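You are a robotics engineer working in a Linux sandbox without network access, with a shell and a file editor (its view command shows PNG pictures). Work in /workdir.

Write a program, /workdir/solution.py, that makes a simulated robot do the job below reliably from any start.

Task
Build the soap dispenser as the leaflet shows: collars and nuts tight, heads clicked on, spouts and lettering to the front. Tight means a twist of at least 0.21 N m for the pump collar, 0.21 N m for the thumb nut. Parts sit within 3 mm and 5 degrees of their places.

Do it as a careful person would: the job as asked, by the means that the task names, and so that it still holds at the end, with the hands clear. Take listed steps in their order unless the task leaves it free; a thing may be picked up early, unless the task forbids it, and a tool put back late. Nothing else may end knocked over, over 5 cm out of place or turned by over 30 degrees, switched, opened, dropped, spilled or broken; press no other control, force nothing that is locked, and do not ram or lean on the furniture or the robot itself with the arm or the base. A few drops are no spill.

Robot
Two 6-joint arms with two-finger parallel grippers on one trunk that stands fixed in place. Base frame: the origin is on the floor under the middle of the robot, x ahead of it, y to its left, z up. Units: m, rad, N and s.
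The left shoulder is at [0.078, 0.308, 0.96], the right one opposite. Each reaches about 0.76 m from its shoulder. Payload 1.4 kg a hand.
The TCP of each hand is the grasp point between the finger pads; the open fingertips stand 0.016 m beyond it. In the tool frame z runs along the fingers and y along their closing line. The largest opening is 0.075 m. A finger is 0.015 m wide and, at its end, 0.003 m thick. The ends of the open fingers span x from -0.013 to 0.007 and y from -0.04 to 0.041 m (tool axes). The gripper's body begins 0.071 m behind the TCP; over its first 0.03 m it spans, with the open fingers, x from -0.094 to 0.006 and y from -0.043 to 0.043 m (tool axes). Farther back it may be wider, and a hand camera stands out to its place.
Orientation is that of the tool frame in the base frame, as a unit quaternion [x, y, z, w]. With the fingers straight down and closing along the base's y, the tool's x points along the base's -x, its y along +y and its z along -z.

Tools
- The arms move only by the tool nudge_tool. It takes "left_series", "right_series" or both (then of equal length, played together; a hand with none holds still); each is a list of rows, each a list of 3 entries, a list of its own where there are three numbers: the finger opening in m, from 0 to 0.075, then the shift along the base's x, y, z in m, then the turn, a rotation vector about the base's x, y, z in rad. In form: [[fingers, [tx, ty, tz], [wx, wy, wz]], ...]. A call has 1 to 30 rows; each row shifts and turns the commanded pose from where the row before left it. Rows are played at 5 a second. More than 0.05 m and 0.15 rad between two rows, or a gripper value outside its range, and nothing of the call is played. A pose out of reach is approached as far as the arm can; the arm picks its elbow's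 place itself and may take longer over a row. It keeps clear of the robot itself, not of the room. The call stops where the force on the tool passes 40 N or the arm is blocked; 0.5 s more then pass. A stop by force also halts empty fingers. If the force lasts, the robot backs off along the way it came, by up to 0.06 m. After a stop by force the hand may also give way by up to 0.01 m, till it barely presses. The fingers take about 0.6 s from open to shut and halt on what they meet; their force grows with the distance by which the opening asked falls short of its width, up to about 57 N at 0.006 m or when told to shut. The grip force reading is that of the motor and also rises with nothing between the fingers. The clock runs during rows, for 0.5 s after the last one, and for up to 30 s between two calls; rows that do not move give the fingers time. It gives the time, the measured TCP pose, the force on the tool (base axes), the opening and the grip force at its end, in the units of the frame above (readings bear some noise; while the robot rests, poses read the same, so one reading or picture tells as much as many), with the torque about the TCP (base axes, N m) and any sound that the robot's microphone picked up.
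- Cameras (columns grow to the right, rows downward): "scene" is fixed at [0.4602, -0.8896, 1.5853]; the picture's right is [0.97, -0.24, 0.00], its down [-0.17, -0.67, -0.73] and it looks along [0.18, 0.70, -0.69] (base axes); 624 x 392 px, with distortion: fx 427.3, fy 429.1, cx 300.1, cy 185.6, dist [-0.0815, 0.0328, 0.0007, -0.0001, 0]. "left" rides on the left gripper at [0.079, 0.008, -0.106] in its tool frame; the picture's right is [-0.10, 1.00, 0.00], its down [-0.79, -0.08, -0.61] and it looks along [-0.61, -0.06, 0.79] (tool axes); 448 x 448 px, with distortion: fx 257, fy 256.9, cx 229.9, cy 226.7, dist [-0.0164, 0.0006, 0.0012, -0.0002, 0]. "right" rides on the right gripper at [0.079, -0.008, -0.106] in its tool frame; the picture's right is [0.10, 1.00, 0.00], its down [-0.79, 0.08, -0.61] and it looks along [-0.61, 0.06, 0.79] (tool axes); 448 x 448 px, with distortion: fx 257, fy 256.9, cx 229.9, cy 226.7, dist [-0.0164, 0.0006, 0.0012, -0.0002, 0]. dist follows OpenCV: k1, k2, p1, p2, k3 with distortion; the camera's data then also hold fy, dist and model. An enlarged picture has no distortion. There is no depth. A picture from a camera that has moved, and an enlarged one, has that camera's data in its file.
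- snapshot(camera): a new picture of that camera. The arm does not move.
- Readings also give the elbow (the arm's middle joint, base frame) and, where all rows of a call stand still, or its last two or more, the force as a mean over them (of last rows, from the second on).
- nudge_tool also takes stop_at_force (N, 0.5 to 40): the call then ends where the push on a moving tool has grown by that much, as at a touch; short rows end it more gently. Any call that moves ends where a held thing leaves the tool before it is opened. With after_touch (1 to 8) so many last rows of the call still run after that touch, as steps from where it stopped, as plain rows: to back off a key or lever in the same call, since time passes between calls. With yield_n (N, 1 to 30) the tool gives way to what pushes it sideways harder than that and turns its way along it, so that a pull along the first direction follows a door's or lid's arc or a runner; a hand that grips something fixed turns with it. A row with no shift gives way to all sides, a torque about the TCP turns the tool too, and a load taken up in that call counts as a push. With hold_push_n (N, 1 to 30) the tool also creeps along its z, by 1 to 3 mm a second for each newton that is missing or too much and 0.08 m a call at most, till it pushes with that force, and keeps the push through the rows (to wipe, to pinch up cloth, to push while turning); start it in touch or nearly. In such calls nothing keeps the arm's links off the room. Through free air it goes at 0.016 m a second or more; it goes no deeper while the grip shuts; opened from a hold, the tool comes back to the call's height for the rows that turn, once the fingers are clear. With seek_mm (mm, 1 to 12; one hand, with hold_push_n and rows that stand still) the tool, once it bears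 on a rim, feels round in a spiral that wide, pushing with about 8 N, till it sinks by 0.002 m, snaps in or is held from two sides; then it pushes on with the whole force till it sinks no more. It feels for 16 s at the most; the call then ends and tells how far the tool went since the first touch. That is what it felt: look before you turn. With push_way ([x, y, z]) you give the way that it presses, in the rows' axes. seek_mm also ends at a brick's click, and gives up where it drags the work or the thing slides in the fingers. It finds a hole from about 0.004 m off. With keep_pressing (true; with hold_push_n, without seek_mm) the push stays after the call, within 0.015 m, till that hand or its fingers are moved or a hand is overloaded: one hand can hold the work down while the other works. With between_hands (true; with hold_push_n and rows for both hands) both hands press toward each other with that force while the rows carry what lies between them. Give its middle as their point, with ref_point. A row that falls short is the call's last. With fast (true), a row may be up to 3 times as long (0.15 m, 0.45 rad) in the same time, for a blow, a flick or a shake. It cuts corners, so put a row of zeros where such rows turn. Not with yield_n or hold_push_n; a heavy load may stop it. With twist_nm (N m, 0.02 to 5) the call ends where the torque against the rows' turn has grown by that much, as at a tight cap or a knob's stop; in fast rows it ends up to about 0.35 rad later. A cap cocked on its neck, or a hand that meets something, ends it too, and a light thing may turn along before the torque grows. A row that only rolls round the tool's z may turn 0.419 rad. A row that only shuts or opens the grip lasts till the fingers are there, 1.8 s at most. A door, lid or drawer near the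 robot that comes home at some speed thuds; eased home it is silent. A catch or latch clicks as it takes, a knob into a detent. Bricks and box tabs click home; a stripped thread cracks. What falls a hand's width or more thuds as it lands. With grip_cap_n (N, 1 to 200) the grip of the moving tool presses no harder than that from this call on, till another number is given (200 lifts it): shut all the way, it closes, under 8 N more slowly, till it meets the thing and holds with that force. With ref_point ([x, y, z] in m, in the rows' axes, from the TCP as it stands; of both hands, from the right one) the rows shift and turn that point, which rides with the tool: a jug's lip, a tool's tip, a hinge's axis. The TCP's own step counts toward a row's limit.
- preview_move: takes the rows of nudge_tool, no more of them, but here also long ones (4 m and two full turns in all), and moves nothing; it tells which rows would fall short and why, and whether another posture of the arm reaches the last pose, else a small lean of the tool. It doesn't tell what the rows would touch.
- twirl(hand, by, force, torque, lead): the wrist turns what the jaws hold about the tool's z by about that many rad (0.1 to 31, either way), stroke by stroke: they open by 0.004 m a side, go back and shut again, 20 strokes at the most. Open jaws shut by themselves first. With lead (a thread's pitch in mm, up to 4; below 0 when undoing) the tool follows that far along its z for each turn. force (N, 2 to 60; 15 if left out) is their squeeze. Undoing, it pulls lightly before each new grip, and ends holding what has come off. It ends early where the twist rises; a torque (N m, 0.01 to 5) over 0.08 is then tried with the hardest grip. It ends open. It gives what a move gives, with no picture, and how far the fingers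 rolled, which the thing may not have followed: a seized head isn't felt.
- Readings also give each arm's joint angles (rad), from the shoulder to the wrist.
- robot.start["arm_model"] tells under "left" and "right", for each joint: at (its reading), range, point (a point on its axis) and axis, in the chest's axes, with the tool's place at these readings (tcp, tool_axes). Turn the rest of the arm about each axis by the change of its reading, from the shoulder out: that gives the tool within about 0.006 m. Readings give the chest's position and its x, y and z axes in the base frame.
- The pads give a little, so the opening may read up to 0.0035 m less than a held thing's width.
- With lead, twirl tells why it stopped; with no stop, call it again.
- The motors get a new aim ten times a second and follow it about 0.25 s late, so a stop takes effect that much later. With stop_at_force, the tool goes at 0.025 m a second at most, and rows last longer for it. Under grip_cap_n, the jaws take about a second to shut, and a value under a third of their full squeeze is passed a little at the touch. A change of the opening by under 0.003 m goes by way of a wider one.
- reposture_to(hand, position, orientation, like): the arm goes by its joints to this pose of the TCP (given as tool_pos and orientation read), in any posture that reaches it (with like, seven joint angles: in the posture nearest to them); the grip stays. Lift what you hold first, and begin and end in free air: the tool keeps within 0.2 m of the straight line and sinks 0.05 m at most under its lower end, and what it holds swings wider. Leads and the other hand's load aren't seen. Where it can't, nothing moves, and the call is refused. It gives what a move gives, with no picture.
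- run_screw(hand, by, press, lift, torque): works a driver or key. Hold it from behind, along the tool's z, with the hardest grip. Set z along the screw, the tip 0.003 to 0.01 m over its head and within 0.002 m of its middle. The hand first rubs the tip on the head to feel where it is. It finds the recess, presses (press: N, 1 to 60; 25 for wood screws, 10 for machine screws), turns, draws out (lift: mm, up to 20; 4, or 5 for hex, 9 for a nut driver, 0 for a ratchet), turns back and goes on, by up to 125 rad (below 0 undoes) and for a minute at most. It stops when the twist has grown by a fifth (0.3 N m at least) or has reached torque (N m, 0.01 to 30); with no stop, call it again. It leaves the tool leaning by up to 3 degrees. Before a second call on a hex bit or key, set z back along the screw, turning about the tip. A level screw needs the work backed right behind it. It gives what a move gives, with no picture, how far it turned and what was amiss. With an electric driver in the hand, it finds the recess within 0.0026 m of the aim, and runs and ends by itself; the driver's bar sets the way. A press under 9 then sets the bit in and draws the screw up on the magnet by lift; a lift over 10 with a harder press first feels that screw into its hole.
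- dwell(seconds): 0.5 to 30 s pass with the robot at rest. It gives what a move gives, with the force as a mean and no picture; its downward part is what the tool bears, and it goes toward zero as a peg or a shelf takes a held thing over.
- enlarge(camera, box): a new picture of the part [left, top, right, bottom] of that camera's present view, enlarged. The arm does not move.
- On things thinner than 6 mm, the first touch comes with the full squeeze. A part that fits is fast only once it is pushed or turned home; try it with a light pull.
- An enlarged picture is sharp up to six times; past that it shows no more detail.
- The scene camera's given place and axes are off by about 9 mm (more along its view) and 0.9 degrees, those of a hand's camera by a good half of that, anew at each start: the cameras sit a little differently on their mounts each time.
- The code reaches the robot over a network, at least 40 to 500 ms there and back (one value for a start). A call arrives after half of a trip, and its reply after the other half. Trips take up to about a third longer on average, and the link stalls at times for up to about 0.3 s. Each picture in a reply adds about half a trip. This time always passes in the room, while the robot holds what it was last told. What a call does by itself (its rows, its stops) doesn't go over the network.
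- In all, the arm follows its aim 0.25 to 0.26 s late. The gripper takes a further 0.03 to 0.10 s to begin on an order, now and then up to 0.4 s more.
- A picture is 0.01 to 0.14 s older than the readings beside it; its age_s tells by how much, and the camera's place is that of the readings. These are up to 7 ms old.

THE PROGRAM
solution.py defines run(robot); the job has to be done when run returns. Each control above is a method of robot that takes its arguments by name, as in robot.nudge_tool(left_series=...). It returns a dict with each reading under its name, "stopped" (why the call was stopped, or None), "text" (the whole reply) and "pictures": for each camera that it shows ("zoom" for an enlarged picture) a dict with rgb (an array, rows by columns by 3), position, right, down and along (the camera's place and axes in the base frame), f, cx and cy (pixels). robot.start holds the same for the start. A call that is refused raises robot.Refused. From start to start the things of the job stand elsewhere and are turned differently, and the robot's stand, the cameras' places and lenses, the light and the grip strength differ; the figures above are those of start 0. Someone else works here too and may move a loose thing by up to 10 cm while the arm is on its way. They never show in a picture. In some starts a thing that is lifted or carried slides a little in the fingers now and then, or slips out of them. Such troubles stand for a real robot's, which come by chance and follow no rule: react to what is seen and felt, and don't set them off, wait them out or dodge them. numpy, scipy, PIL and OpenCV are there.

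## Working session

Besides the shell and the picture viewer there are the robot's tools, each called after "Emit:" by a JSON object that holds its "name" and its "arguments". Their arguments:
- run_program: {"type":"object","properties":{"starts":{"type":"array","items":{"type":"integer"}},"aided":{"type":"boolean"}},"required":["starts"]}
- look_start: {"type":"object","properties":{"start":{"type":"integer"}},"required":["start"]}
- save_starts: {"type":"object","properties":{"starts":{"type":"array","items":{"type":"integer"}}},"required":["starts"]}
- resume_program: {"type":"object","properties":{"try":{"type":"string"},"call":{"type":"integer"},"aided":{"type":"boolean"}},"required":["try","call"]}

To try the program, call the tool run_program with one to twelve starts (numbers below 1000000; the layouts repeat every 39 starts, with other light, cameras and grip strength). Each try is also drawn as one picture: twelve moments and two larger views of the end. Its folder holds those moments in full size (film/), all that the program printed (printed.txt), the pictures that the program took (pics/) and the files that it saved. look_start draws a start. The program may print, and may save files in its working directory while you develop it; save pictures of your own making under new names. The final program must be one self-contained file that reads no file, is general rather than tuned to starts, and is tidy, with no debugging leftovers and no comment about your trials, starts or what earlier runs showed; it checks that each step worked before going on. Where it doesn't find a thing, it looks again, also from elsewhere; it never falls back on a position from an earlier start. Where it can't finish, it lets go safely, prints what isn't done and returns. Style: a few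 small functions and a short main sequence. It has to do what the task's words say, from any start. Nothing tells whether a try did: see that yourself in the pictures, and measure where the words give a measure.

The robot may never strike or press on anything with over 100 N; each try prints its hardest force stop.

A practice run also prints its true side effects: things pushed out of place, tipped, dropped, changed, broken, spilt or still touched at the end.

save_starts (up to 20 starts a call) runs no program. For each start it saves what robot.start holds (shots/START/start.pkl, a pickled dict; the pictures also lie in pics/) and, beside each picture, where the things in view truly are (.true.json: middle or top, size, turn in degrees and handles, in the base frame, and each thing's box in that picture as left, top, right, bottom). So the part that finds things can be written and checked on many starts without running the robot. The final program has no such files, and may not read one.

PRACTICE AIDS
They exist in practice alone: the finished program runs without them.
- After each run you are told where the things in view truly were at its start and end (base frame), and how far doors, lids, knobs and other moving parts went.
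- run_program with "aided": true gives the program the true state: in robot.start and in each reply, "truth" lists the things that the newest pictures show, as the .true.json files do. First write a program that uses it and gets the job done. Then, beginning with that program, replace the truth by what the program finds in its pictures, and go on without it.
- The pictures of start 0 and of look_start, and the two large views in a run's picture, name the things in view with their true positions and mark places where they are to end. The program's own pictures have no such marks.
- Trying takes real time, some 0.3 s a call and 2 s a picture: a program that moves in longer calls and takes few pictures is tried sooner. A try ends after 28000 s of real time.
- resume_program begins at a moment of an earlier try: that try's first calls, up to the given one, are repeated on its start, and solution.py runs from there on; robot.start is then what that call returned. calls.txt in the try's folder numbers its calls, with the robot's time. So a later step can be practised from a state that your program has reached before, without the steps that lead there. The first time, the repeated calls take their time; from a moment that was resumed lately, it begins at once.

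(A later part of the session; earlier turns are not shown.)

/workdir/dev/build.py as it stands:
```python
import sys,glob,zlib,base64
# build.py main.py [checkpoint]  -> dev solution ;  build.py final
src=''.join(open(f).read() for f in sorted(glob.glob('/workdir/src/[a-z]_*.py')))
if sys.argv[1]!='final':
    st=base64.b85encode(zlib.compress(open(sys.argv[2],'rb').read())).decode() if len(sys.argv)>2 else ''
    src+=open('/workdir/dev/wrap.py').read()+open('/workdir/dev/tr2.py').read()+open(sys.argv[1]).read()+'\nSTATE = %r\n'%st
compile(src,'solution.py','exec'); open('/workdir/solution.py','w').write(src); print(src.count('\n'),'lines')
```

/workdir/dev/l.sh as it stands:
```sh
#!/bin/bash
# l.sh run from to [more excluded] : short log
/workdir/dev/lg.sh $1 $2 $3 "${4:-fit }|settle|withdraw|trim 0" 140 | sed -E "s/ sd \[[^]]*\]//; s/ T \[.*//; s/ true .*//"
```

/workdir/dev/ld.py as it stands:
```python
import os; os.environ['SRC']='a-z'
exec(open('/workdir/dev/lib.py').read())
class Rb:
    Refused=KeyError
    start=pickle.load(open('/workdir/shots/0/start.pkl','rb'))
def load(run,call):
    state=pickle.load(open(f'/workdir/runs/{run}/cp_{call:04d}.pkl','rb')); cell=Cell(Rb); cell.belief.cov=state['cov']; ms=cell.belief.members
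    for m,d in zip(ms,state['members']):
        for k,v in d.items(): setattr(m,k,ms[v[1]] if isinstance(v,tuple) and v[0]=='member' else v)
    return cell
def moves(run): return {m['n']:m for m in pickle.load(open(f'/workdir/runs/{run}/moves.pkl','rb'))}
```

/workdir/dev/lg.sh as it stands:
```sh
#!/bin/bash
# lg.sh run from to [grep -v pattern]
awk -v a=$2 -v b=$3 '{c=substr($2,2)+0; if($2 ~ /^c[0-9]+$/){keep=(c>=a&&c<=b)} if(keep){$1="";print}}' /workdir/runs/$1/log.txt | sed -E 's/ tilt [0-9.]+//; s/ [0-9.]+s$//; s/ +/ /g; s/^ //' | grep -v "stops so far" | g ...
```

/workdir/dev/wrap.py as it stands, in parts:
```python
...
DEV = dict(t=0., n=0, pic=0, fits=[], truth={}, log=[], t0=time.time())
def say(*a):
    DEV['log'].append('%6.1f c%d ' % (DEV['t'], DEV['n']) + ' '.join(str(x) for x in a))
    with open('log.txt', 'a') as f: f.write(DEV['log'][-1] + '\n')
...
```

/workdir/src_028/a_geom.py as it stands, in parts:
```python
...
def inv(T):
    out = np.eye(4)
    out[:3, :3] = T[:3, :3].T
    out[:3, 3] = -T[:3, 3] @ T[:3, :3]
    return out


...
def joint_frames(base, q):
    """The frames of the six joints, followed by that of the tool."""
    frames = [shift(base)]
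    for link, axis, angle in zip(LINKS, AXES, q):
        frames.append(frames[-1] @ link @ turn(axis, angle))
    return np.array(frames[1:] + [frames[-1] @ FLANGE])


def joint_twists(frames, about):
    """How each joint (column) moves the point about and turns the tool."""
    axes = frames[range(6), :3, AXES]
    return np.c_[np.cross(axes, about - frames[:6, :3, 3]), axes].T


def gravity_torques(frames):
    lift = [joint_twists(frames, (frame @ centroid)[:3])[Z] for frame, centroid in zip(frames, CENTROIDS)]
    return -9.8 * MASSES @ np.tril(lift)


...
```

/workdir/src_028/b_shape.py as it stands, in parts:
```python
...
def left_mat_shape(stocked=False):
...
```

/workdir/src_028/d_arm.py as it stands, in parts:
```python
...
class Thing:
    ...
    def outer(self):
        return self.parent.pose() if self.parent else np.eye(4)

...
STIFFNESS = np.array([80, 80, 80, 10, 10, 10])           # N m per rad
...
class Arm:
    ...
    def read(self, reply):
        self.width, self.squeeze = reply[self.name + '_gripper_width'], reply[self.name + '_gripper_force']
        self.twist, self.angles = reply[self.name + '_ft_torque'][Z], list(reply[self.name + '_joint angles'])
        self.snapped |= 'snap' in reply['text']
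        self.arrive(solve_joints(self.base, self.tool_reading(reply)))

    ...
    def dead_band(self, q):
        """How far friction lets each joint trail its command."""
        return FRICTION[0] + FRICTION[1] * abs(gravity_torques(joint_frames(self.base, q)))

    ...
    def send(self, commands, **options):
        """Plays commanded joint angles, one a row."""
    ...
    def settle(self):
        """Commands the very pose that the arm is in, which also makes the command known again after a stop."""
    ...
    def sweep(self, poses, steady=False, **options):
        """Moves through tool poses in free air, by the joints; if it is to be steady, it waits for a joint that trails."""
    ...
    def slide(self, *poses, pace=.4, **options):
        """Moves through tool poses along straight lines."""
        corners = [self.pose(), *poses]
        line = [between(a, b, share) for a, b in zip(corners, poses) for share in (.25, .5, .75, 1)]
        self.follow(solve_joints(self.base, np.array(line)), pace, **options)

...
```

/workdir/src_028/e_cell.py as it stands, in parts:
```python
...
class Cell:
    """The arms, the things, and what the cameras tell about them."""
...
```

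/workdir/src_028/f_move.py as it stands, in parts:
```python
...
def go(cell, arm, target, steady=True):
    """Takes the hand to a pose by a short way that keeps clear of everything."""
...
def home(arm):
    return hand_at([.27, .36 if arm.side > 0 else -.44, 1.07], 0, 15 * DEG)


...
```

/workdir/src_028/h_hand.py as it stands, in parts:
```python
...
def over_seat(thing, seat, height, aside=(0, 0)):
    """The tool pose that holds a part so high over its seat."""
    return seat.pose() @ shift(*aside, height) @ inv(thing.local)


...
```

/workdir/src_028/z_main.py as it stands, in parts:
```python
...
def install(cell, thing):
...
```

View /workdir/dev/v1.png

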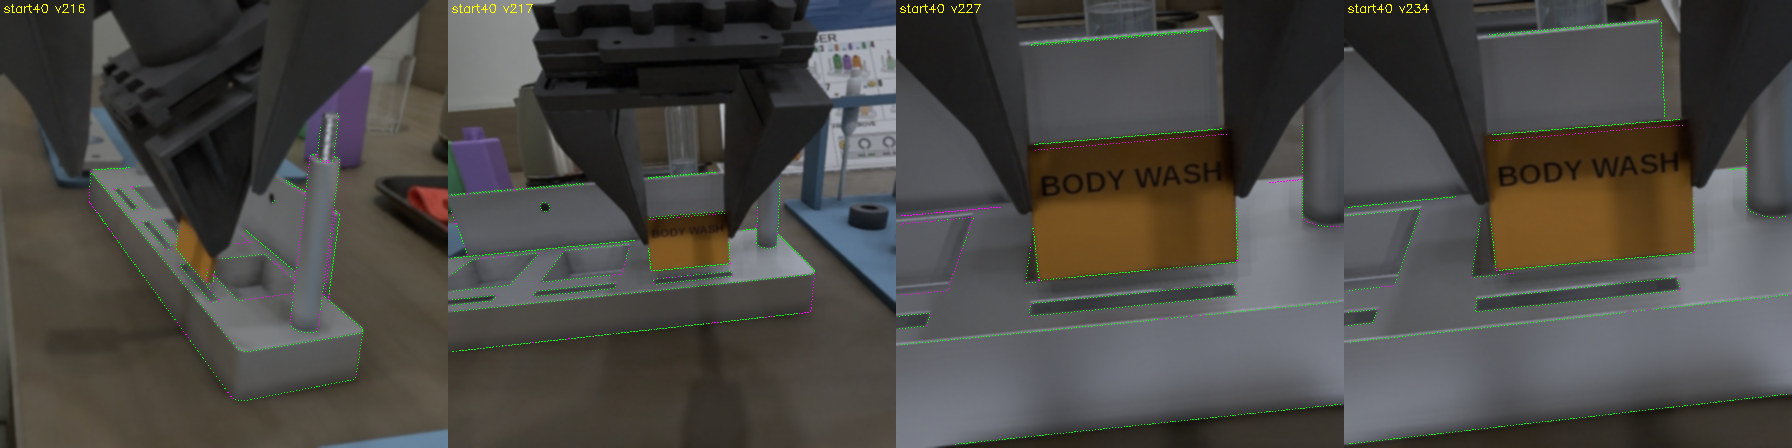

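View /workdir/dev/v.png

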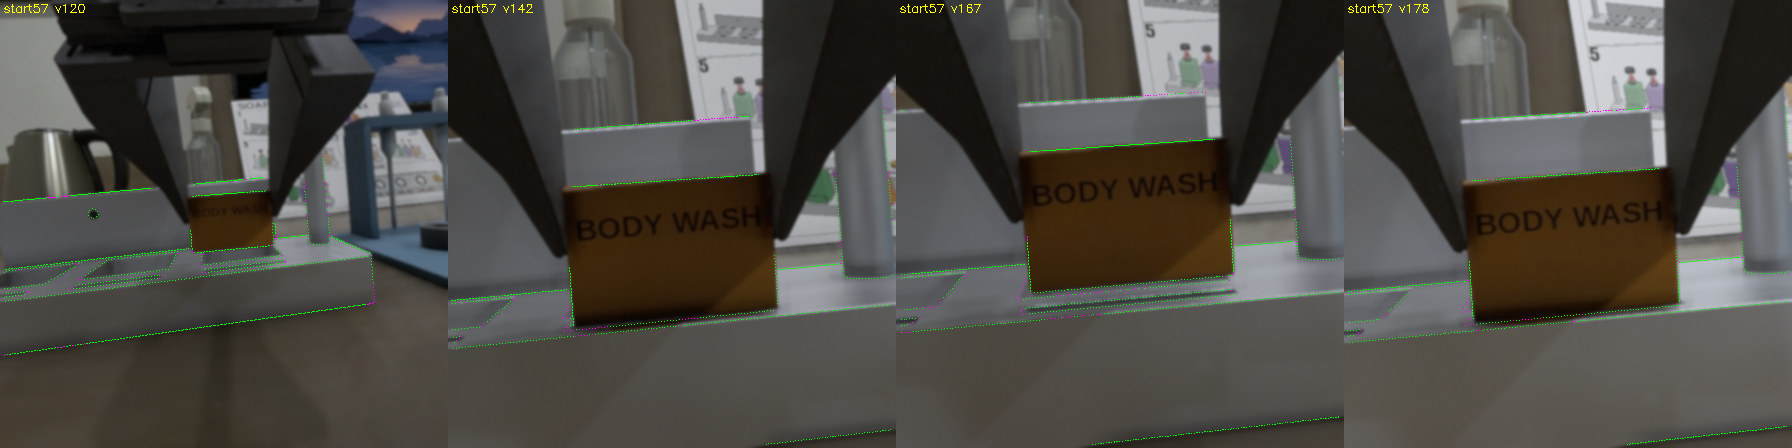

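```bash
cd /workdir && cat > dev/jt.py <<'EOF'
exec(open('/workdir/dev/ld.py').read())
np.set_printoptions(precision=1,suppress=True,linewidth=200)
M=moves(sys.argv[1]); a,b=int(sys.argv[2]),int(sys.argv[3]); first=True
for n in range(a,b+1):
    if n in M:
        m=M[n]; p=max(k for k in M if k<n and M[k]['arm']==m['arm'])
        if first: print('q',np.round(m['q'],2).tolist(),'sag',m['sag']*1e3); first=False
        print(n,m['arm'][0],'ask',(m['lag']+m['q']-M[p]['q']-m['sag'])*1e3,'moved',(m['q']-M[p]['q'])*1e3,m['force'],m['torque'])
EOF
python3 dev/jt.py 028_start40 218 240; dev/l.sh 028_start40 215 221 xxx | cut -c1-150
```

```text
q [-1.04, 1.13, -0.81, -0.52, 0.52, 1.12] sag [ 0.  -5.3 -3.5 -1.5 -0.1  0. ]
218 l ask [ -0.3 -52.   64.5 -62.9  34.1  -3. ] moved [ -3.2  -5.9  27.5 -34.6  17.2   0.5] [4.9, -10.0, -0.5] [0.04, 0.14, -0.02]
221 l ask [ 1.   5.2 -1.4 -9.6 -5.3 -1.2] moved [  0.3   1.9 -16.   -8.7  -2.   -1.8] [-3.9, 8.3, -1.2] [-0.02, -0.07, -0.01]
222 l ask [0.  9.8 0.  9.7 0.  0. ] moved [ -1.2  29.4 -20.9  29.2   0.2   0.6] [-0.1, 1.8, -0.7] [0.02, 0.0, -0.03]
223 l ask [ 0.  -3.7  0.  -0.   4.2 12.1] moved [-1.3 -2.5  3.5 -2.3  3.3 15.3] [-2.0, 3.9, -1.1] [-0.04, 0.02, 0.0]
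224 l ask [ 0.  -3.1  0.  -2.3  4.7 -6.2] moved [ 0.3 -0.5 -0.2 -1.2  1.5 -3. ] [-0.1, 0.7, -0.6] [0.02, 0.0, -0.01]
225 l ask [ 0.  -2.9  0.  -0.   2.8 -2.1] moved [ -0.    1.6 -17.6   6.7  -0.2  -0.4] [-2.6, 3.2, -0.9] [-0.04, -0.02, -0.03]
226 l ask [ 1.9 -0.   1.2  3.9 -2.6 -7.7] moved [ 0.2  0.1 -7.   9.9 -0.3 -5.6] [-3.6, 7.8, -1.4] [-0.04, -0.03, -0.02]
228 l ask [ 0.9  6.7 -9.4  6.3 -5.9 -0.9] moved [  1.4  22.1 -34.5  15.9  -3.2  -0.3] [-1.1, 1.8, -0.3] [0.03, -0.02, 0.01]
229 l ask [-0.  -0.1  0.3  8.2 -3.9 -2.3] moved [-1.7  0.9 -2.8 21.5 -1.7 -1.3] [-2.4, 5.8, -1.4] [0.03, 0.03, 0.02]
230 l ask [  0.9   0.3   0.1 -10.7  -3.   -0.8] moved [  0.1   2.2 -19.2   1.2  -0.7   0.1] [-3.3, 10.1, -1.3] [-0.04, -0.05, -0.03]
231 l ask [ 1.   3.4  0.8  1.1 -2.2 -0.3] moved [ -0.4   7.  -42.7  27.7  -1.9   0.5] [-3.9, 8.2, -0.3] [-0.05, -0.05, -0.08]
232 l ask [ 3.1 15.6  3.9  1.7 -5.1 -0.2] moved [ -0.8  24.1 -12.3  14.1  -3.7   1.5] [0.8, -0.9, 0.9] [0.04, 0.03, -0.04]
233 l ask [ 1.8  2.2  0.6 -2.4  3.5  0.1] moved [  0.3   7.1 -25.4  10.7   1.2  -0.2] [-0.3, 2.2, 0.4] [0.01, 0.04, -0.01]
235 l ask [2.7 1.5 5.8 2.2 1.  0.8] moved [ 0.2  5.3  1.   8.1 -0.1  1.4] [-2.6, 4.1, -0.6] [0.03, 0.01, -0.02]
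236 l ask [ 1.   0.9  0.2 -2.7  3.7  1.7] moved [ 0.6 -0.4  7.5 -9.4 -1.  -1.2] [-4.2, 7.1, -1.8] [-0.05, 0.0, -0.03]
237 l ask [ 0.8 -0.4 -0.   1.1  4.8  1.3] moved [ 0.1 -1.3 -1.8 -1.1  4.9  2.6] [-1.9, 2.9, -0.1] [0.0, -0.02, 0.01]
238 l ask [0.5 0.4 0.2 3.4 1.1 0.6] moved [ -0.9  14.2 -34.3  23.1   1.2   3.7] [-2.7, 5.5, -0.8] [-0.06, -0.01, 0.04]
239 l ask [ 0.7  1.6  0.5  3.6  0.7 -0.4] moved [ -0.2   4.2 -27.8  16.9  -1.1  -1.4] [-3.1, 6.8, -1.4] [-0.06, 0.02, -0.02]
240 l ask [ 1.7  6.4  1.6  4.3 -0.7  0.3] moved [  0.8  27.2 -50.1  30.3  -0.7   1.2] [-1.5, 3.2, -0.1] [-0.01, 0.0, -0.03]
c216 fit r bracket OK sc 0.29 tint 0.99 n 709 sur 6.5 moved (2.73 1.27 0.84 | -0.13 -0.05 0.19) truth [ 3.9 -6.3 0.5]
c216 fit r orange plate OK sc 0.46 tint 1.00 n 49 sur 0.4 moved (0.27 -0.40 -0.46 | -0.12 0.18 -0.09) truth [-0.3 -9.6 2.3]
c217 fit l bracket OK sc 0.41 tint 1.00 n 844 sur 10.4 moved (-1.69 -3.06 1.34 | -0.21 -0.03 -0.61) truth [ 3.6 -6.8 0.7]
c217 fit l orange plate OK sc 0.58 tint 1.00 n 119 sur 0.4 moved (-0.01 -0.03 -0.02 | -0.02 0.28 -0.02) truth [ 1.1 -7. 0.5]
c217 SEAT orange plate True (-2.8 1.4 20.5 | 0.6 1.2 0.0)
c219 fit r bracket OK sc 0.35 tint 0.97 n 779 sur 6.2 moved (-0.19 0.27 -0.01 | -0.04 0.24 -0.02) truth [ 4. -6.5 0.8]
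c219 fit r orange plate OK sc 0.47 tint 1.00 n 95 sur 4.6 moved (1.16 -0.25 0.99 | -0.21 0.08 0.04) truth [ 0.4 -9.7 2.2]
c220 fit l bracket OK sc 0.45 tint 1.00 n 774 sur 27.9 moved (-1.05 -2.72 1.09 | -0.30 0.30 -0.06) truth [ 4. -7.6 0.9]
c220 fit l orange plate OK sc 0.54 tint 0.94 n 305 sur 0.8 moved (0.05 0.01 -0.00 | -0.00 -0.06 -0.04) truth [ 1.3 -8.2 1.3]
c220 SEAT orange plate True (0.5 0.7 18.1 | 0.2 -0.1 0.0)
```

```bash
cd /workdir && cat > dev/off.py <<'EOF'
exec(open('/workdir/dev/ld.py').read())
import glob
np.set_printoptions(precision=1,suppress=True,linewidth=200)
cell=Cell(Rb)
for run in sorted(glob.glob('/workdir/runs/028_start*'))+['/workdir/runs/025_start43']:
  M=moves(run.split('/')[-1]); log=open(run+'/log.txt').read(); out=[]
  for arm in cell.arms:
    st=[int(l.split()[1][1:]) for l in log.split('\n') if ' settle '+arm.name in l]
    ms=[m for n,m in sorted(M.items()) if m['arm']==arm.name]; A=[];y=[];N=[]
    for p,m,nx in zip(ms,ms[1:],ms[2:]):
        if (nx['sag']!=m['sag']).any():
            F=joint_frames(arm.base,m['q']); Ji=np.linalg.inv(joint_twists(F,F[-1][:3,3])); G=gravity_torques(F)
            r=m['lag']-.93*arm.dead_band(m['q'])*m['way']-np.array([0,-.57*G[1],-1.3,0,.9-19*G[4],0])*1e-3
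            for j in range(6):
                if abs(m['way'][j])==1 and abs(r[j])<.03: A.append(Ji[j,:3]); y.append(r[j]); N.append(m['n'])
    A,y,N=map(np.array,(A,y,N)); s=''
    cut=st[0] if st else 9999
    for sel in (N<cut,N>=cut):
        if sel.sum()>60:
            d=np.linalg.lstsq(A[sel],y[sel],rcond=None)[0]; s+=' %s n%d rms %.1f>%.1f'%(d*1e3,sel.sum(),1e3*y[sel].std(),1e3*(y[sel]-A[sel]@d).std())
        s+=' |'
    out.append(arm.name[0]+s)
  print(run[-2:],*out)
EOF
python3 dev/off.py; head -c 1500 runs/028_start40/calls.txt; grep -c . runs/028_start40/calls.txt; sed -n 218,226p runs/028_start40/calls.txt | cut -c1-250
```

```text
39 l [-0.6  0.5 -0.2] n200 rms 6.9>6.1 | [-0.9 -0.1  0.3] n376 rms 6.2>5.7 | r [ 0.7  0.1 -0.3] n209 rms 6.6>6.2 | [-1.1 -0.9  0.2] n419 rms 7.7>6.4 |
40 l [ 0.7 -0.   0.1] n95 rms 6.6>6.1 | [0.6 0.9 0.3] n101 rms 6.4>5.7 | r [-0.6 -0.6 -0.2] n96 rms 4.5>4.0 | [ 0.2 -0.5 -0.3] n120 rms 5.0>4.8 |
41 l [ 0.5 -0.2 -0.5] n240 rms 6.0>5.8 | [ 0.2 -0.1  0.2] n84 rms 4.0>3.9 | r [ 0.1 -0.2  0.2] n210 rms 4.5>4.5 | [-0.  -0.3  0.6] n84 rms 6.1>5.9 |
44 l [-0.1 -0.5  0.1] n426 rms 5.6>5.4 | [-0.1 -0.2  0.3] n84 rms 4.1>4.0 | r [-0.1 -0.9 -0.3] n354 rms 6.1>5.7 | [-0.3  0.2  0.6] n78 rms 3.9>3.7 |
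45 l [1.1 0.2 0.5] n212 rms 8.6>7.2 | [ 0.6  0.3 -0.9] n330 rms 5.3>5.0 | r [ 0.4  0.1 -0.4] n216 rms 5.1>5.0 | [ 0.1 -0.4  0.2] n456 rms 4.7>4.6 |
48 l [1.3 0.1 0.1] n378 rms 6.4>5.4 | [ 0.4 -0.  -0.9] n174 rms 4.3>3.9 | r [-0.9  0.1 -0.8] n382 rms 6.0>4.8 | [-0.8  0.6 -1.5] n155 rms 7.0>5.6 |
50 l [1.  0.7 0.4] n365 rms 7.4>6.5 | [ 0.8 -0.3 -0.3] n186 rms 4.9>4.2 | r [ 1.6  0.8 -0.4] n365 rms 7.7>6.1 | [-1.1 -0.5 -0.7] n186 rms 7.0>5.5 |
52 l [-0.6  0.2 -0.7] n509 rms 8.6>7.7 | [-0.1 -0.3  0.3] n996 rms 6.7>6.7 | r [ 0.1 -1.1 -1.9] n542 rms 8.8>6.9 | [-0.  -0.1  0.3] n740 rms 6.1>6.0 |
53 l [ 0.4 -0.1 -0.1] n257 rms 6.1>6.0 | [-0.4  0.1 -0.1] n101 rms 5.2>5.1 | r [ 0.5 -0.9 -0.4] n276 rms 5.3>4.8 | [-0.3  0.1 -0.4] n120 rms 4.3>4.0 |
56 l [0.6 0.1 0.6] n202 rms 5.5>4.9 | [-0.6  0.1  0.1] n208 rms 6.2>6.0 | r [-0.1 -0.8  0.3] n180 rms 5.4>4.9 | [ 1.2 -0.1  0.6] n306 rms 6.4>5.3 |
57 l [0.  0.4 0.3] n132 rms 5.9>5.8 | | r [ 0.4 -0.7 -0.1] n132 rms 5.8>5.5 | |
58 l [-0.1  0.2 -0.2] n401 rms 7.0>7.0 | [-0.5  0.6 -0.2] n245 rms 7.0>6.6 | r [-0.5 -0.7 -0.5] n406 rms 6.8>6.0 | [ 1.2 -0.2 -0.4] n235 rms 6.5>5.9 |
43 l [ 1.3 -0.4  1. ] n436 rms 7.9>6.0 | [ 2.4  0.4 -0.3] n156 rms 7.7>5.9 | r [-0.6 -0.9 -0.3] n380 rms 6.9>6.2 | [-0.3  0.5  0. ] n162 rms 5.4>5.3 |
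1 5.5 s nudge_tool
2 7.7 s nudge_tool
3 8.9 s nudge_tool
4 9.0 s enlarge
5 10.3 s nudge_tool
6 10.4 s enlarge
7 13.2 s nudge_tool
8 13.3 s enlarge
9 17.3 s nudge_tool
10 17.4 s enlarge
11 21.4 s nudge_tool
12 21.5 s enlarge
13 24.9 s nudge_tool
14 25.0 s enlarge
15 27.7 s nudge_tool
16 27.8 s enlarge
17 32.3 s nudge_tool
18 32.4 s enlarge
19 35.1 s nudge_tool
20 35.2 s enlarge
21 36.8 s nudge_tool
22 36.9 s enlarge
23 38.3 s nudge_tool
24 38.4 s enlarge
25 40.4 s nudge_tool
26 42.6 s nudge_tool
27 42.7 s enlarge
28 47.0 s nudge_tool
29 47.1 s enlarge
30 51.2 s nudge_tool
31 51.4 s enlarge
32 54.8 s nudge_tool
33 54.9 s enlarge
34 57.9 s nudge_tool
35 58.0 s enlarge
36 62.6 s nudge_tool
37 62.8 s enlarge
38 65.6 s nudge_tool
39 65.7 s enlarge
40 68.6 s nudge_tool
41 71.3 s nudge_tool
42 71.4 s enlarge
43 79.9 s nudge_tool
44 80.0 s enlarge
45 83.2 s nudge_tool
46 83.4 s enlarge
47 87.3 s nudge_tool
48 87.4 s enlarge
49 91.2 s nudge_tool
50 91.3 s enlarge
51 101.0 s nudge_tool
52 101.1 s enlarge
53 106.3 s nudge_tool
54 106.4 s enlarge
55 109.7 s nudge_tool
56 113.6 s nudge_tool
57 113.7 s enlarge
58 117.7 s nudge_tool
59 117.8 s enlarge
60 121.4 s nudge_tool
61 121.5 s enlarge
62 134.4 s nudge_tool
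63 134.5 s enlarge
64 140.4 s nudge_tool
65 140.5 s enlarge
66 147.9 s nudge_tool
67 148.1 s enlarge
68 158.5 s nudge_tool
69 158.6 s enlarge
70 163.4 s nudge_tool
71 163.5 s enlarge
72 172.8 s reposture_to
73 173.7 s nudge_tool
74 174.5 s reposture_to
75 175.3 s reposture_to
76 176328
218 493.4 s nudge_tool
219 493.5 s enlarge
220 494.5 s enlarge
221 496.4 s nudge_tool
222 497.6 s nudge_tool
223 498.9 s nudge_tool
224 500.1 s nudge_tool
225 501.3 s nudge_tool
226 502.5 s nudge_tool
```

```bash
cd /workdir && cat > dev/off2.py <<'EOF'
exec(open('/workdir/dev/ld.py').read())
import glob
np.set_printoptions(precision=1,suppress=True,linewidth=200)
cell=Cell(Rb)
def data(run,arm):
    R=[]
    for n,m in sorted(moves(run).items()):
        if m['arm']==arm.name:
            F=joint_frames(arm.base,m['q']); J=joint_twists(F,F[-1][:3,3]); R.append((n,m['q'],m['lag'],-np.r_[m['force'],m['torque']]@J,J,F[-1],gravity_torques(F),m['held']))
    return R
if __name__=='__main__':
    for n,q,lag,tau,J,T,G,h in data('028_start40',cell.left):
        if 212<n<241: d=lag-tau/STIFFNESS; print(n,'%.2f'%q[2],'lag',lag*1e3,'seen',tau/STIFFNESS*1e3,'diff',d*1e3,'cart',(J@d)[:3]*1e3)
    for run in '028_start40','028_start50','028_start52':
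      for arm in cell.arms:
        R=[r for r in data(run,arm) if not r[7]]; L=np.array([r[2] for r in R]); Tq=np.array([r[3] for r in R]); ok=(abs(L)<.05).all(1)
        print(run,arm.name,'K',np.array([np.polyfit(L[ok,j],Tq[ok,j],1)[0] for j in range(6)]),'res',np.array([np.std(L[ok,j]-Tq[ok,j]/STIFFNESS[j]) for j in range(6)])*1e3,'mean',np.mean(L[ok]-Tq[ok]/STIFFNESS,0)*1e3)
EOF
python3 dev/off2.py
```

```text
213 -0.84 lag [ 11.1   9.9  36.4 -30.8  -8.    6.9] seen [  0.4  10.1   4.5  -8.8 -12.1  12.1] diff [ 10.8  -0.1  31.8 -21.9   4.   -5.2] cart [ 3.8  6.4 -8. ]
218 -0.81 lag [  2.8 -51.4  33.5 -29.8  16.8  -3.5] seen [ 12.4  15.7  32.8 251.5  36.5 -41.5] diff [  -9.5  -67.1    0.7 -281.3  -19.7   38. ] cart [ 31.8 -72.3  41.6]
221 -0.82 lag [ 0.7 -2.  11.1 -2.4 -3.3  0.7] seen [ -10.9  -23.4  -32.6 -214.9  -22.2   37.7] diff [ 11.6  21.4  43.8 212.5  18.8 -37. ] cart [-25.   62.6 -30. ]
222 -0.84 lag [  1.2 -24.9  17.4 -21.   -0.3  -0.6] seen [ -6.1  -7.8  -7.8 -41.6 -12.   11.3] diff [  7.3 -17.1  25.2  20.6  11.8 -11.9] cart [ 0.4 11.5  1.9]
223 -0.84 lag [ 1.3 -6.5 -6.9  0.8  0.8 -3.1] seen [  -4.2  -15.1  -17.6 -104.3    1.2   16.3] diff [  5.5   8.7  10.7 105.1  -0.4 -19.4] cart [-12.4  27.6 -10.1]
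224 -0.84 lag [-0.3 -7.9 -3.2 -2.7  3.2 -3.3] seen [ -2.1  -5.4  -4.4 -18.8  -2.9   4.9] diff [ 1.8 -2.6  1.2 16.2  6.1 -8.1] cart [-0.3  4.7  0.9]
225 -0.86 lag [ 0.  -9.8 14.1 -8.3  2.9 -1.7] seen [  2.3 -12.8 -15.5 -94.7  11.8  15.8] diff [ -2.3   3.1  29.6  86.4  -8.8 -17.5] cart [-16.6  23.8 -12.7]
226 -0.87 lag [ 1.7 -5.4  4.7 -7.5 -2.4 -2.1] seen [ -10.4  -24.1  -31.1 -201.7  -14.8   35.3] diff [ 12.1  18.7  35.8 194.3  12.4 -37.4] cart [-22.3  56.5 -24.4]
228 -0.90 lag [ -0.6 -20.7  21.7 -11.1  -2.8  -0.6] seen [ -1.1  -6.1  -7.8 -52.5  -3.2   8.9] diff [  0.5 -14.6  29.4  41.4   0.4  -9.6] cart [-7.3 13.5 -1.6]
229 -0.90 lag [  1.7  -6.3  -0.4 -14.8  -2.3  -1. ] seen [  -9.6  -21.2  -24.6 -155.2  -11.5   26.5] diff [ 11.3  14.8  24.3 140.4   9.2 -27.5] cart [-14.8  41.5 -16.9]
230 -0.92 lag [  0.8  -7.1  15.8 -13.5  -2.3  -0.8] seen [ -20.8  -26.5  -35.4 -244.3  -41.3   45.8] diff [ 21.7  19.4  51.2 230.8  39.  -46.6] cart [-20.5  73.  -28.3]
231 -0.97 lag [  1.4  -8.9  40.1 -28.1  -0.4  -0.8] seen [  -9.4  -16.6  -26.7 -209.   -19.3   41.9] diff [ 10.8   7.8  66.8 180.9  18.9 -42.7] cart [-22.8  58.6 -26.8]
232 -0.98 lag [  3.9 -13.8  12.7 -13.9  -1.5  -1.7] seen [-0.4  7.4  6.  25.1 -5.9  1.6] diff [  4.3 -21.2   6.8 -39.    4.4  -3.3] cart [ 7.9 -7.5 10.2]
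233 -1.00 lag [  1.5 -10.1  22.6 -14.6   2.3   0.3] seen [ -6.8  -1.4  -5.  -50.8 -14.3  11.7] diff [  8.3  -8.7  27.6  36.3  16.6 -11.3] cart [-1.  16.5 -3.1]
235 -1.00 lag [ 2.5 -9.   1.3 -7.4  1.  -0.6] seen [  -1.3  -13.2  -16.7 -120.     1.9   22.6] diff [  3.8   4.2  18.  112.6  -1.  -23.2] cart [-14.5  29.5  -9.3]
236 -0.99 lag [  0.4  -4.  -10.7   5.1   4.7   2.9] seen [  -4.   -26.5  -30.  -196.     6.    33.1] diff [  4.4  22.5  19.3 201.2  -1.3 -30.2] cart [-26.5  50.9 -21.1]
237 -1.00 lag [ 0.7 -4.4 -1.6  0.7 -0.2 -1.3] seen [ -0.9  -6.9 -10.4 -81.7  -1.1  12.7] diff [  1.6   2.5   8.8  82.4   0.9 -14. ] cart [-10.3  20.3  -5.4]
238 -1.03 lag [  1.4 -19.1  31.1 -21.2  -0.2  -3. ] seen [  -7.   -15.7  -19.7 -141.5   -6.5   18.9] diff [  8.4  -3.5  50.8 120.3   6.4 -21.9] cart [-15.5  38.6 -14.2]
239 -1.06 lag [  1.   -7.9  24.8 -14.8   1.7   1.1] seen [  -9.1  -21.8  -25.2 -176.    -6.5   30.2] diff [ 10.1  13.9  50.  161.2   8.2 -29.1] cart [-20.4  49.8 -24.2]
240 -1.11 lag [  0.9 -26.1  48.2 -27.5  -0.   -0.9] seen [ -3.8  -6.8  -9.9 -83.2  -6.4  16.9] diff [  4.7 -19.3  58.1  55.7   6.3 -17.8] cart [-8.8 22.9 -6.5]
028_start40 left K [24.4  5.3 65.3  2.5 -3.4  6. ] res [  7.5  19.4  11.1 103.3  21.4  11.8] mean [ 3.4  3.1  0.8 26.  -4.8  2.2]
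028_start40 right K [41.7 10.8 71.5 -9.6 -0.1  7.8] res [ 5.2 16.4  9.1 80.1 21.4  7.4] mean [  0.   -3.3  -2.3 -10.1   0.9   1. ]
028_start50 left K [ 36.5  -8.3  87.5 -41.    3.4  12.3] res [  4.9  23.8  13.  126.1  15.7  15.5] mean [ 1.6  5.3 -3.7 24.2 -1.7 -1.5]
028_start50 right K [ 32.3  -1.7  45.7 -27.4   0.8  10.7] res [ 3.9 19.9 15.  98.3 16.5 10.7] mean [ 1.1  5.  -1.6 22.2  1.6  0.6]
028_start52 left K [ 36.2 -17.3  48.9  21.9  -0.8   9.8] res [  5.4  25.7  18.9 130.9  22.   14.6] mean [ 0.3  2.  11.4 40.1 -2.2 -0.6]
028_start52 right K [ 30.5 -10.9  52.1  19.3   0.4   9.6] res [  5.1  23.3  17.5 123.   18.4  16. ] mean [-1.7  6.1 11.3 35.7  0.4  4.3]
```

```bash
cd /workdir && cat > dev/x1.py <<'EOF'
def dev_main(cell,state):
    np.set_printoptions(precision=1,suppress=True,linewidth=200)
    for a in cell.arms: a.sweep([home(a)])
    a=cell.left; a.errors*=0
    def loop(tag,d,j,amp):
        q0=a.q.copy(); up=[];dn=[]
        for s in (.5,1,1.5,1,.5,0,-.5,-1,-1.5,-1,-.5,0,.5,1,1.5):
            prev=locals().get('last',0); r=a.send([q0+d*s*amp]*2); (up if s>prev else dn).append(q0+d*s*amp-a.q); last=s
        u,v=np.mean([up[2],up[-1],up[-2]],0),np.mean(dn[-3:],0)
        F=joint_frames(a.base,q0); say(tag,'up',np.array(up)[:,j]*1e3,'dn',np.array(dn)[:,j]*1e3); print(tag,'q3 %.2f'%q0[2],'bias',(u+v)/2*1e3*(d!=0),'fric',(u-v)/2*1e3*(d!=0))
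        a.send([q0]*2); return r
    D=np.array([.6,-.8,1,-.8,.8,.8])
    for k,q in enumerate(([-.9,.85,-.85,-.3,.4,1.],[-.2,.1,.1,-.6,.1,.2])):
        a.sweep([joint_frames(a.base,np.array(q))[-1]],hold=4)
        r=loop('first',D,2,.04)
        for i in range(2):
            a.settle(); say(DEV['last']['text']); loop('settled',D,2,.04)
    say(r['text'])
EOF
python3 dev/build.py dev/x1.py
```

```text
2326 lines
```

Emit:
{"name": "run_program", "arguments": {"starts": [40,57], "aided": true}}

```text
start 40: the program ran to its end; ended at 117 s after 104 calls; force stops 0; side effects: none; picture: runs/029_start40/film.png
truly, at the start (base frame, m): dispenser bracket middle [0.375, -0.098, 0.818], turned 75.0 degrees; shampoo plate middle [0.428, 0.225, 0.773], turned -90.0 degrees; shampoo refill middle [0.649, 0.242, 0.812], turned 115.0 degrees; pump insert middle [0.545, -0.323, 0.831], turned -90.0 degrees; conditioner plate middle [0.428, 0.135, 0.773], turned -90.0 degrees; conditioner refill middle [0.614, 0.143, 0.812], turned 11.0 degrees; pump insert middle [0.545, -0.385, 0.831], turned -90.0 degrees; body wash plate middle [0.428, 0.315, 0.773], turned -90.0 degrees; body wash refill middle [0.487, 0.007, 0.771], turned -38.0 degrees; pump insert middle [0.545, -0.447, 0.831], turned -90.0 degrees; lock bar middle [0.353, 0.225, 0.77], turned -90.0 degrees; pump collar middle [0.478, -0.315, 0.766], turned -90.0 degrees; pump head middle [0.407, -0.315, 0.768], turned -90.0 degrees; pump collar middle [0.478, -0.385, 0.766], turned -90.0 degrees; pump head middle [0.407, -0.385, 0.768], turned -90.0 degrees; pump collar middle [0.478, -0.455, 0.766], turned -90.0 degrees
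truly, at the end (base frame, m): dispenser bracket middle [0.375, -0.098, 0.818], turned 75.0 degrees; shampoo plate middle [0.428, 0.225, 0.773], turned -90.0 degrees; shampoo refill middle [0.649, 0.242, 0.812], turned 115.0 degrees; pump insert middle [0.545, -0.323, 0.831], turned -90.0 degrees; conditioner plate middle [0.428, 0.135, 0.773], turned -90.0 degrees; conditioner refill middle [0.614, 0.143, 0.812], turned 11.0 degrees; pump insert middle [0.545, -0.385, 0.831], turned -90.0 degrees; body wash plate middle [0.428, 0.315, 0.773], turned -90.0 degrees; body wash refill middle [0.487, 0.007, 0.771], turned -38.0 degrees; pump insert middle [0.545, -0.447, 0.831], turned -90.0 degrees; lock bar middle [0.353, 0.225, 0.77], turned -90.0 degrees; pump collar middle [0.478, -0.315, 0.766], turned -90.0 degrees; pump head middle [0.407, -0.315, 0.768], turned -90.0 degrees; pump collar middle [0.478, -0.385, 0.766], turned -90.0 degrees; pump head middle [0.407, -0.385, 0.768], turned -90.0 degrees; pump collar middle [0.478, -0.455, 0.766], turned -90.0 degrees
first q3 -0.87 bias [-1.1 -3.4 -7.9  4.7  4.1  0.9] fric [  9.5 -29.9  16.1 -16.7  14.8  15. ]
settled q3 -0.82 bias [ 0.4 -6.1 -5.7  1.7  1.6  1.1] fric [  7.1 -28.6  17.5 -16.3  15.8  14.9]
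settled q3 -0.78 bias [ 0.7 -5.3 -2.2 -1.7  3.1 -1.3] fric [  8.7 -32.   19.9 -17.8  15.8  15.3]
first q3 0.10 bias [ 3.  -6.5  1.3 -3.2 -1.7 -3.3] fric [  9.  -16.3  16.8 -15.7  14.4  15.3]
settled q3 0.13 bias [ 0.3 -0.  -8.   2.9 -0.5 -0.4] fric [  9.4 -20.3  22.6 -20.5  13.3  14.7]
settled q3 0.16 bias [-0.4 -1.1 -3.1 -1.2  0.9  0.4] fric [ 10.4 -17.4  17.7 -15.1  14.9  13.3]
t 117 calls 104 real 78

start 57: the program ran to its end; ended at 129 s after 104 calls; force stops 0; side effects: none; picture: runs/029_start57/film.png
truly, at the start (base frame, m): dispenser bracket middle [0.414, -0.134, 0.818], turned -92.0 degrees; shampoo plate middle [0.378, 0.175, 0.773], turned -90.0 degrees; shampoo refill middle [0.501, 0.404, 0.812], turned -124.0 degrees; pump insert middle [0.495, -0.373, 0.831], turned -90.0 degrees; conditioner plate middle [0.378, 0.085, 0.773], turned -90.0 degrees; conditioner refill middle [0.583, 0.133, 0.812], turned -157.0 degrees; pump insert middle [0.495, -0.435, 0.831], turned -90.0 degrees; body wash plate middle [0.378, 0.265, 0.773], turned -90.0 degrees; body wash refill middle [0.278, -0.014, 0.812], turned 169.0 degrees; pump insert middle [0.495, -0.497, 0.831], turned -90.0 degrees; lock bar middle [0.303, 0.175, 0.77], turned -90.0 degrees; pump collar middle [0.428, -0.365, 0.766], turned -90.0 degrees; pump head middle [0.357, -0.365, 0.768], turned -90.0 degrees; pump collar middle [0.428, -0.435, 0.766], turned -90.0 degrees; pump head middle [0.357, -0.435, 0.768], turned -90.0 degrees; pump collar middle [0.428, -0.505, 0.766], turned -90.0 degrees
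truly, at the end (base frame, m): dispenser bracket middle [0.414, -0.134, 0.818], turned -92.0 degrees; shampoo plate middle [0.378, 0.175, 0.773], turned -90.0 degrees; pump insert middle [0.495, -0.373, 0.831], turned -90.0 degrees; conditioner plate middle [0.378, 0.085, 0.773], turned -90.0 degrees; conditioner refill middle [0.583, 0.133, 0.812], turned -157.0 degrees; pump insert middle [0.495, -0.435, 0.831], turned -90.0 degrees; body wash plate middle [0.378, 0.265, 0.773], turned -90.0 degrees; body wash refill middle [0.278, -0.014, 0.812], turned 169.0 degrees; pump insert middle [0.495, -0.497, 0.831], turned -90.0 degrees; lock bar middle [0.303, 0.175, 0.77], turned -90.0 degrees; pump collar middle [0.428, -0.365, 0.766], turned -90.0 degrees; pump head middle [0.357, -0.365, 0.768], turned -90.0 degrees; pump collar middle [0.428, -0.435, 0.766], turned -90.0 degrees; pump head middle [0.357, -0.435, 0.768], turned -90.0 degrees; pump collar middle [0.428, -0.505, 0.766], turned -90.0 degrees; pump head middle [0.357, -0.505, 0.768], turned -90.0 degrees
first q3 -0.86 bias [-0.9 -8.2 -1.7 -1.6  3.4 -1.4] fric [  7.7 -33.3  21.1 -20.   14.1  10.3]
settled q3 -0.84 bias [ 0.2 -2.7 -6.8  3.4  4.1 -0.2] fric [  5.9 -31.5  15.5 -18.8  16.4  11.2]
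settled q3 -0.85 bias [ 0.1 -3.9 -1.8 -2.1  3.2 -1.9] fric [  6.8 -29.9  14.1 -18.5  16.   10.3]
first q3 0.10 bias [ 1.1 -2.7 -0.6 -3.4  2.4 -0.8] fric [  8.5 -21.7  21.5 -20.7  13.   11.7]
settled q3 0.11 bias [ 1.3 -3.6 -2.8 -0.9  2.3 -1.4] fric [  7.  -18.6  20.  -21.5  14.3  14.8]
settled q3 0.14 bias [ 0.1 -6.2  1.9 -2.1  1.4  0.4] fric [  5.8 -17.3  17.6 -19.9  14.4  14.3]
t 128 calls 104 real 82
```

```bash
cd /workdir && cat > dev/x2.py <<'EOF'
def line_up(cell,viewers,seat,rim,hover,aside=(0,0)):
    a=viewers[-1]; np.set_printoptions(precision=0,suppress=True,linewidth=200)
    def test(tag):
        say(tag,'q',np.round(a.q,2).tolist())
        for j,s in ((None,0),(None,0),(1,1),(1,-1),(2,1),(2,-1),(3,1),(3,-1),(4,1),(4,-1),(0,1),(0,-1)):
            q=a.q; tap=np.zeros(6)
            if j is not None: tap[j]=s*1.25*a.dead_band(q)[j]
            r=a.send(q+a.sag+np.outer([1,0,0],tap)); say('  tap',j,s,'moved',(a.q-q)*1e3,r['left_force'],[l[:150] for l in r['text'].split('\n') if 'allow' in l or 'short' in l])
    a.slide(over_seat(a.held,seat,rim+.008),pace=.2); test('near')
    a.slide(over_seat(a.held,seat,rim+.05),pace=.3); test('higher')
    go(cell,cell.right,home(cell.right)); test('alone')
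    raise SystemExit
def dev_main(cell,state):
    cell.mats[0].shape=left_mat_shape()
    try: install(cell,cell.plates[2])
    except SystemExit: pass
EOF
python3 dev/build.py dev/x2.py runs/028_start40/cp_0203.pkl
```

```text
2324 lines
```

Emit:
{"name": "resume_program", "arguments": {"try": "028_start40", "call": 203, "aided": true}}

```text
start 40: the program ran to its end; ended at 544 s after 53 calls; force stops 0; side effects: sd plate2 is still touched; picture: runs/030_start40/film.png
truly, at the start (base frame, m): dispenser bracket middle [0.375, -0.098, 0.818], turned 75.0 degrees; shampoo plate middle [0.428, 0.225, 0.773], turned -90.0 degrees; shampoo refill middle [0.649, 0.242, 0.812], turned 115.0 degrees; pump insert middle [0.545, -0.323, 0.831], turned -90.0 degrees; conditioner plate middle [0.428, 0.135, 0.773], turned -90.0 degrees; conditioner refill middle [0.614, 0.143, 0.812], turned 11.0 degrees; pump insert middle [0.545, -0.385, 0.831], turned -90.0 degrees; body wash plate middle [0.428, 0.315, 0.773], turned -90.0 degrees; body wash refill middle [0.487, 0.007, 0.771], turned -38.0 degrees; pump insert middle [0.545, -0.447, 0.831], turned -90.0 degrees; lock bar middle [0.353, 0.225, 0.77], turned -90.0 degrees; pump collar middle [0.478, -0.315, 0.766], turned -90.0 degrees; pump head middle [0.407, -0.315, 0.768], turned -90.0 degrees; pump collar middle [0.478, -0.385, 0.766], turned -90.0 degrees; pump head middle [0.407, -0.385, 0.768], turned -90.0 degrees; pump collar middle [0.478, -0.455, 0.766], turned -90.0 degrees
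truly, at the end (base frame, m): dispenser bracket middle [0.391, -0.081, 0.818], turned -83.0 degrees; shampoo plate middle [0.428, 0.225, 0.773], turned -90.0 degrees; shampoo refill middle [0.649, 0.242, 0.812], turned 115.0 degrees; pump insert middle [0.545, -0.323, 0.831], turned -90.0 degrees; conditioner plate middle [0.428, 0.135, 0.773], turned -90.0 degrees; conditioner refill middle [0.614, 0.143, 0.812], turned 11.0 degrees; pump insert middle [0.545, -0.385, 0.831], turned -90.0 degrees; body wash plate middle [0.38, -0.171, 0.895], turned -83.0 degrees; body wash refill middle [0.336, 0.544, 0.812], turned 31.0 degrees; pump insert middle [0.545, -0.447, 0.831], turned -90.0 degrees; lock bar middle [0.353, 0.225, 0.77], turned -90.0 degrees; pump collar middle [0.478, -0.315, 0.766], turned -90.0 degrees; pump head middle [0.407, -0.315, 0.768], turned -90.0 degrees; pump collar middle [0.478, -0.385, 0.766], turned -90.0 degrees; pump head middle [0.407, -0.385, 0.768], turned -90.0 degrees; pump collar middle [0.478, -0.455, 0.766], turned -90.0 degrees
t 544 calls 256 real 388
```

```bash
cd /workdir && grep -E "tap|near|higher|alone" runs/030*/log.txt | awk '{$1="";$2="";print}' | cut -c1-200
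```

```text
  near q [-1.04, 1.14, -0.82, -0.51, 0.52, 1.13]
  tap None 0 moved [-3. -2. 3. -4. 1. -2.] [-4.2, 8.1, -0.2] ["left joints allow a turn about the tool's z of: [0.349, -0.873]"]
  tap None 0 moved [-1. 2. -7. 4. -1. 3.] [-3.0, 7.1, -1.8] ["left joints allow a turn about the tool's z of: [0.349, -0.873]"]
  tap 1 1 moved [ -1. 10. -21. 10. -0. -2.] [-4.4, 6.4, -1.5] ["left joints allow a turn about the tool's z of: [0.349, -0.873]"]
  tap 1 -1 moved [ -1. 1. -18. 8. 0. 1.] [-2.4, 6.1, -0.7] ["left joints allow a turn about the tool's z of: [0.349, -0.873]"]
  tap 2 1 moved [ 1. 1. -15. 10. -2. 1.] [-3.7, 7.7, -1.5] ["left joints allow a turn about the tool's z of: [0.349, -0.873]"]
  tap 2 -1 moved [ -1. 2. -29. 11. 1. 0.] [-1.7, 4.8, -0.4] ["left joints allow a turn about the tool's z of: [0.175, -0.873]"]
  tap 3 1 moved [ 1. -1. -21. 14. -2. -1.] [-2.0, 3.9, -0.5] ["left joints allow a turn about the tool's z of: [0.175, -0.873]"]
  tap 3 -1 moved [ -0. 3. -10. 4. 1. -1.] [0.0, -0.8, -0.8] ["left joints allow a turn about the tool's z of: [0.175, -0.873]"]
  tap 4 1 moved [ -0. -0. -10. 1. 0. -0.] [-3.8, 7.2, -1.0] ["left joints allow a turn about the tool's z of: [0.175, -0.873]"]
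  tap 4 -1 moved [ 0. 5. -13. 8. 0. 2.] [-3.1, 7.1, -1.7] ["left joints allow a turn about the tool's z of: [0.175, -0.873]"]
  tap 0 1 moved [ -1. -1. -11. 1. -0. 0.] [-3.0, 5.2, -1.8] ["left joints allow a turn about the tool's z of: [0.175, -0.873]"]
  tap 0 -1 moved [ 0. -0. -9. 4. -0. -1.] [-2.1, 4.2, -0.7] ["left joints allow a turn about the tool's z of: [0.175, -0.873]"]
  higher q [-1.04, 1.15, -1.02, -0.34, 0.52, 1.13]
  tap None 0 moved [-2. 2. -1. 3. 2. -1.] [3.0, -5.8, 1.1] ["left joints allow a turn about the tool's z of: [0.175, -0.873]"]
  tap None 0 moved [-3. -1. 3. -3. -1. -2.] [-3.0, 5.1, -1.0] ["left joints allow a turn about the tool's z of: [0.175, -0.873]"]
  tap 1 1 moved [ -0. 11. -36. 15. -1. 2.] [-1.9, 5.0, -1.2] ["left joints allow a turn about the tool's z of: [0.0, -0.873]"]
  tap 1 -1 moved [ -1. 18. -51. 26. 1. 1.] [-2.8, 5.4, -0.5] ["left joints allow a turn about the tool's z of: [0.0, -0.873]"]
  tap 2 1 moved [ 0. 24. -102. 41. -2. -2.] [-0.4, 2.5, 0.8] ["left joints allow a turn about the tool's z of: [0.0, -0.873]"]
  tap 2 -1 moved [ 0. 12. -67. 26. -1. 0.] [-2.2, 4.8, 0.6] ["left joints allow a turn about the tool's z of: [0.0, -0.873]"]
  tap 3 1 moved [ -0. 3. -56. 25. 1. 1.] [-1.5, 0.7, 0.7] ["left joints allow a turn about the tool's z of: [0.0, -0.873]"]
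  tap 3 -1 moved [ 1. -23. 37. -25. -3. -1.] [-0.5, 0.2, -0.7] ["left joints allow a turn about the tool's z of: [0.0, -0.873]"]
  tap 4 1 moved [ -0. 22. -37. 23. 1. -0.] [0.3, -1.2, -0.6] ["left joints allow a turn about the tool's z of: [0.0, -0.873]"]
  tap 4 -1 moved [ 1. -10. 83. -28. -1. 1.] [2.3, -1.5, -2.8] ["left joints allow a turn about the tool's z of: [0.0, -0.873]"]
  tap 0 1 moved [ 0. -9. 17. -11. 1. -1.] [-1.3, 1.6, -2.0] ["left joints allow a turn about the tool's z of: [0.0, -0.873]"]
  tap 0 -1 moved [ -2. 7. -66. 28. 1. -0.] [-2.1, 2.6, 0.8] ["left joints allow a turn about the tool's z of: [0.0, -0.873]"]
  alone q [-1.04, 1.21, -1.3, -0.22, 0.52, 1.13]
  tap None 0 moved [ 0. -35. 50. -30. -2. 0.] [-0.6, 1.4, 0.3] ["left joints allow a turn about the tool's z of: [0.0, -0.873]"]
  tap None 0 moved [ 1. 7. -42. 18. -0. -1.] [0.7, -0.3, 0.1] ["left joints allow a turn about the tool's z of: [0.0, -0.873]"]
  tap 1 1 moved [ 0. 6. 31. -10. 1. 0.] [2.2, -2.9, -1.4] ["left joints allow a turn about the tool's z of: [0.0, -0.873]"]
  tap 1 -1 moved [-0. 7. 9. 1. 1. 2.] [2.6, -2.9, -0.6] ["left joints allow a turn about the tool's z of: [0.0, -0.873]"]
  tap 2 1 moved [ -1. 22. -82. 37. 0. -1.] [-2.0, 2.6, 0.2] ["left joints allow a turn about the tool's z of: [0.0, 0.0]"]
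  tap 2 -1 moved [ 0. -22. 95. -34. -2. -0.] [2.9, -2.7, -0.7] ["left joints allow a turn about the tool's z of: [0.0, -0.873]"]
  tap 3 1 moved [ -0. -23. -9. -9. 1. -2.] [-2.4, 4.1, -0.4] ["left joints allow a turn about the tool's z of: [0.0, -0.873]"]
  tap 3 -1 moved [ 1. 34. -77. 40. -2. 3.] [1.5, -1.3, -0.5] ["left joints allow a turn about the tool's z of: [0.0, 0.0]"]
  tap 4 1 moved [ 0. -45. 66. -38. 1. -1.] [-0.9, 1.9, -0.5] ["left joints allow a turn about the tool's z of: [0.0, 0.0]"]
  tap 4 -1 moved [ -1. 46. -75. 49. -0. 1.] [1.5, -1.3, -1.7] ["left joints allow a turn about the tool's z of: [0.0, -0.873]"]
  tap 0 1 moved [ -1. -27. 110. -49. 2. -1.] [2.5, -5.1, -1.7] ["left joints allow a turn about the tool's z of: [0.0, -0.873]"]
  tap 0 -1 moved [ -0. 16. -66. 26. -0. -0.] [-2.0, 3.5, -0.5] ["left joints allow a turn about the tool's z of: [0.0, 0.0]"]
```

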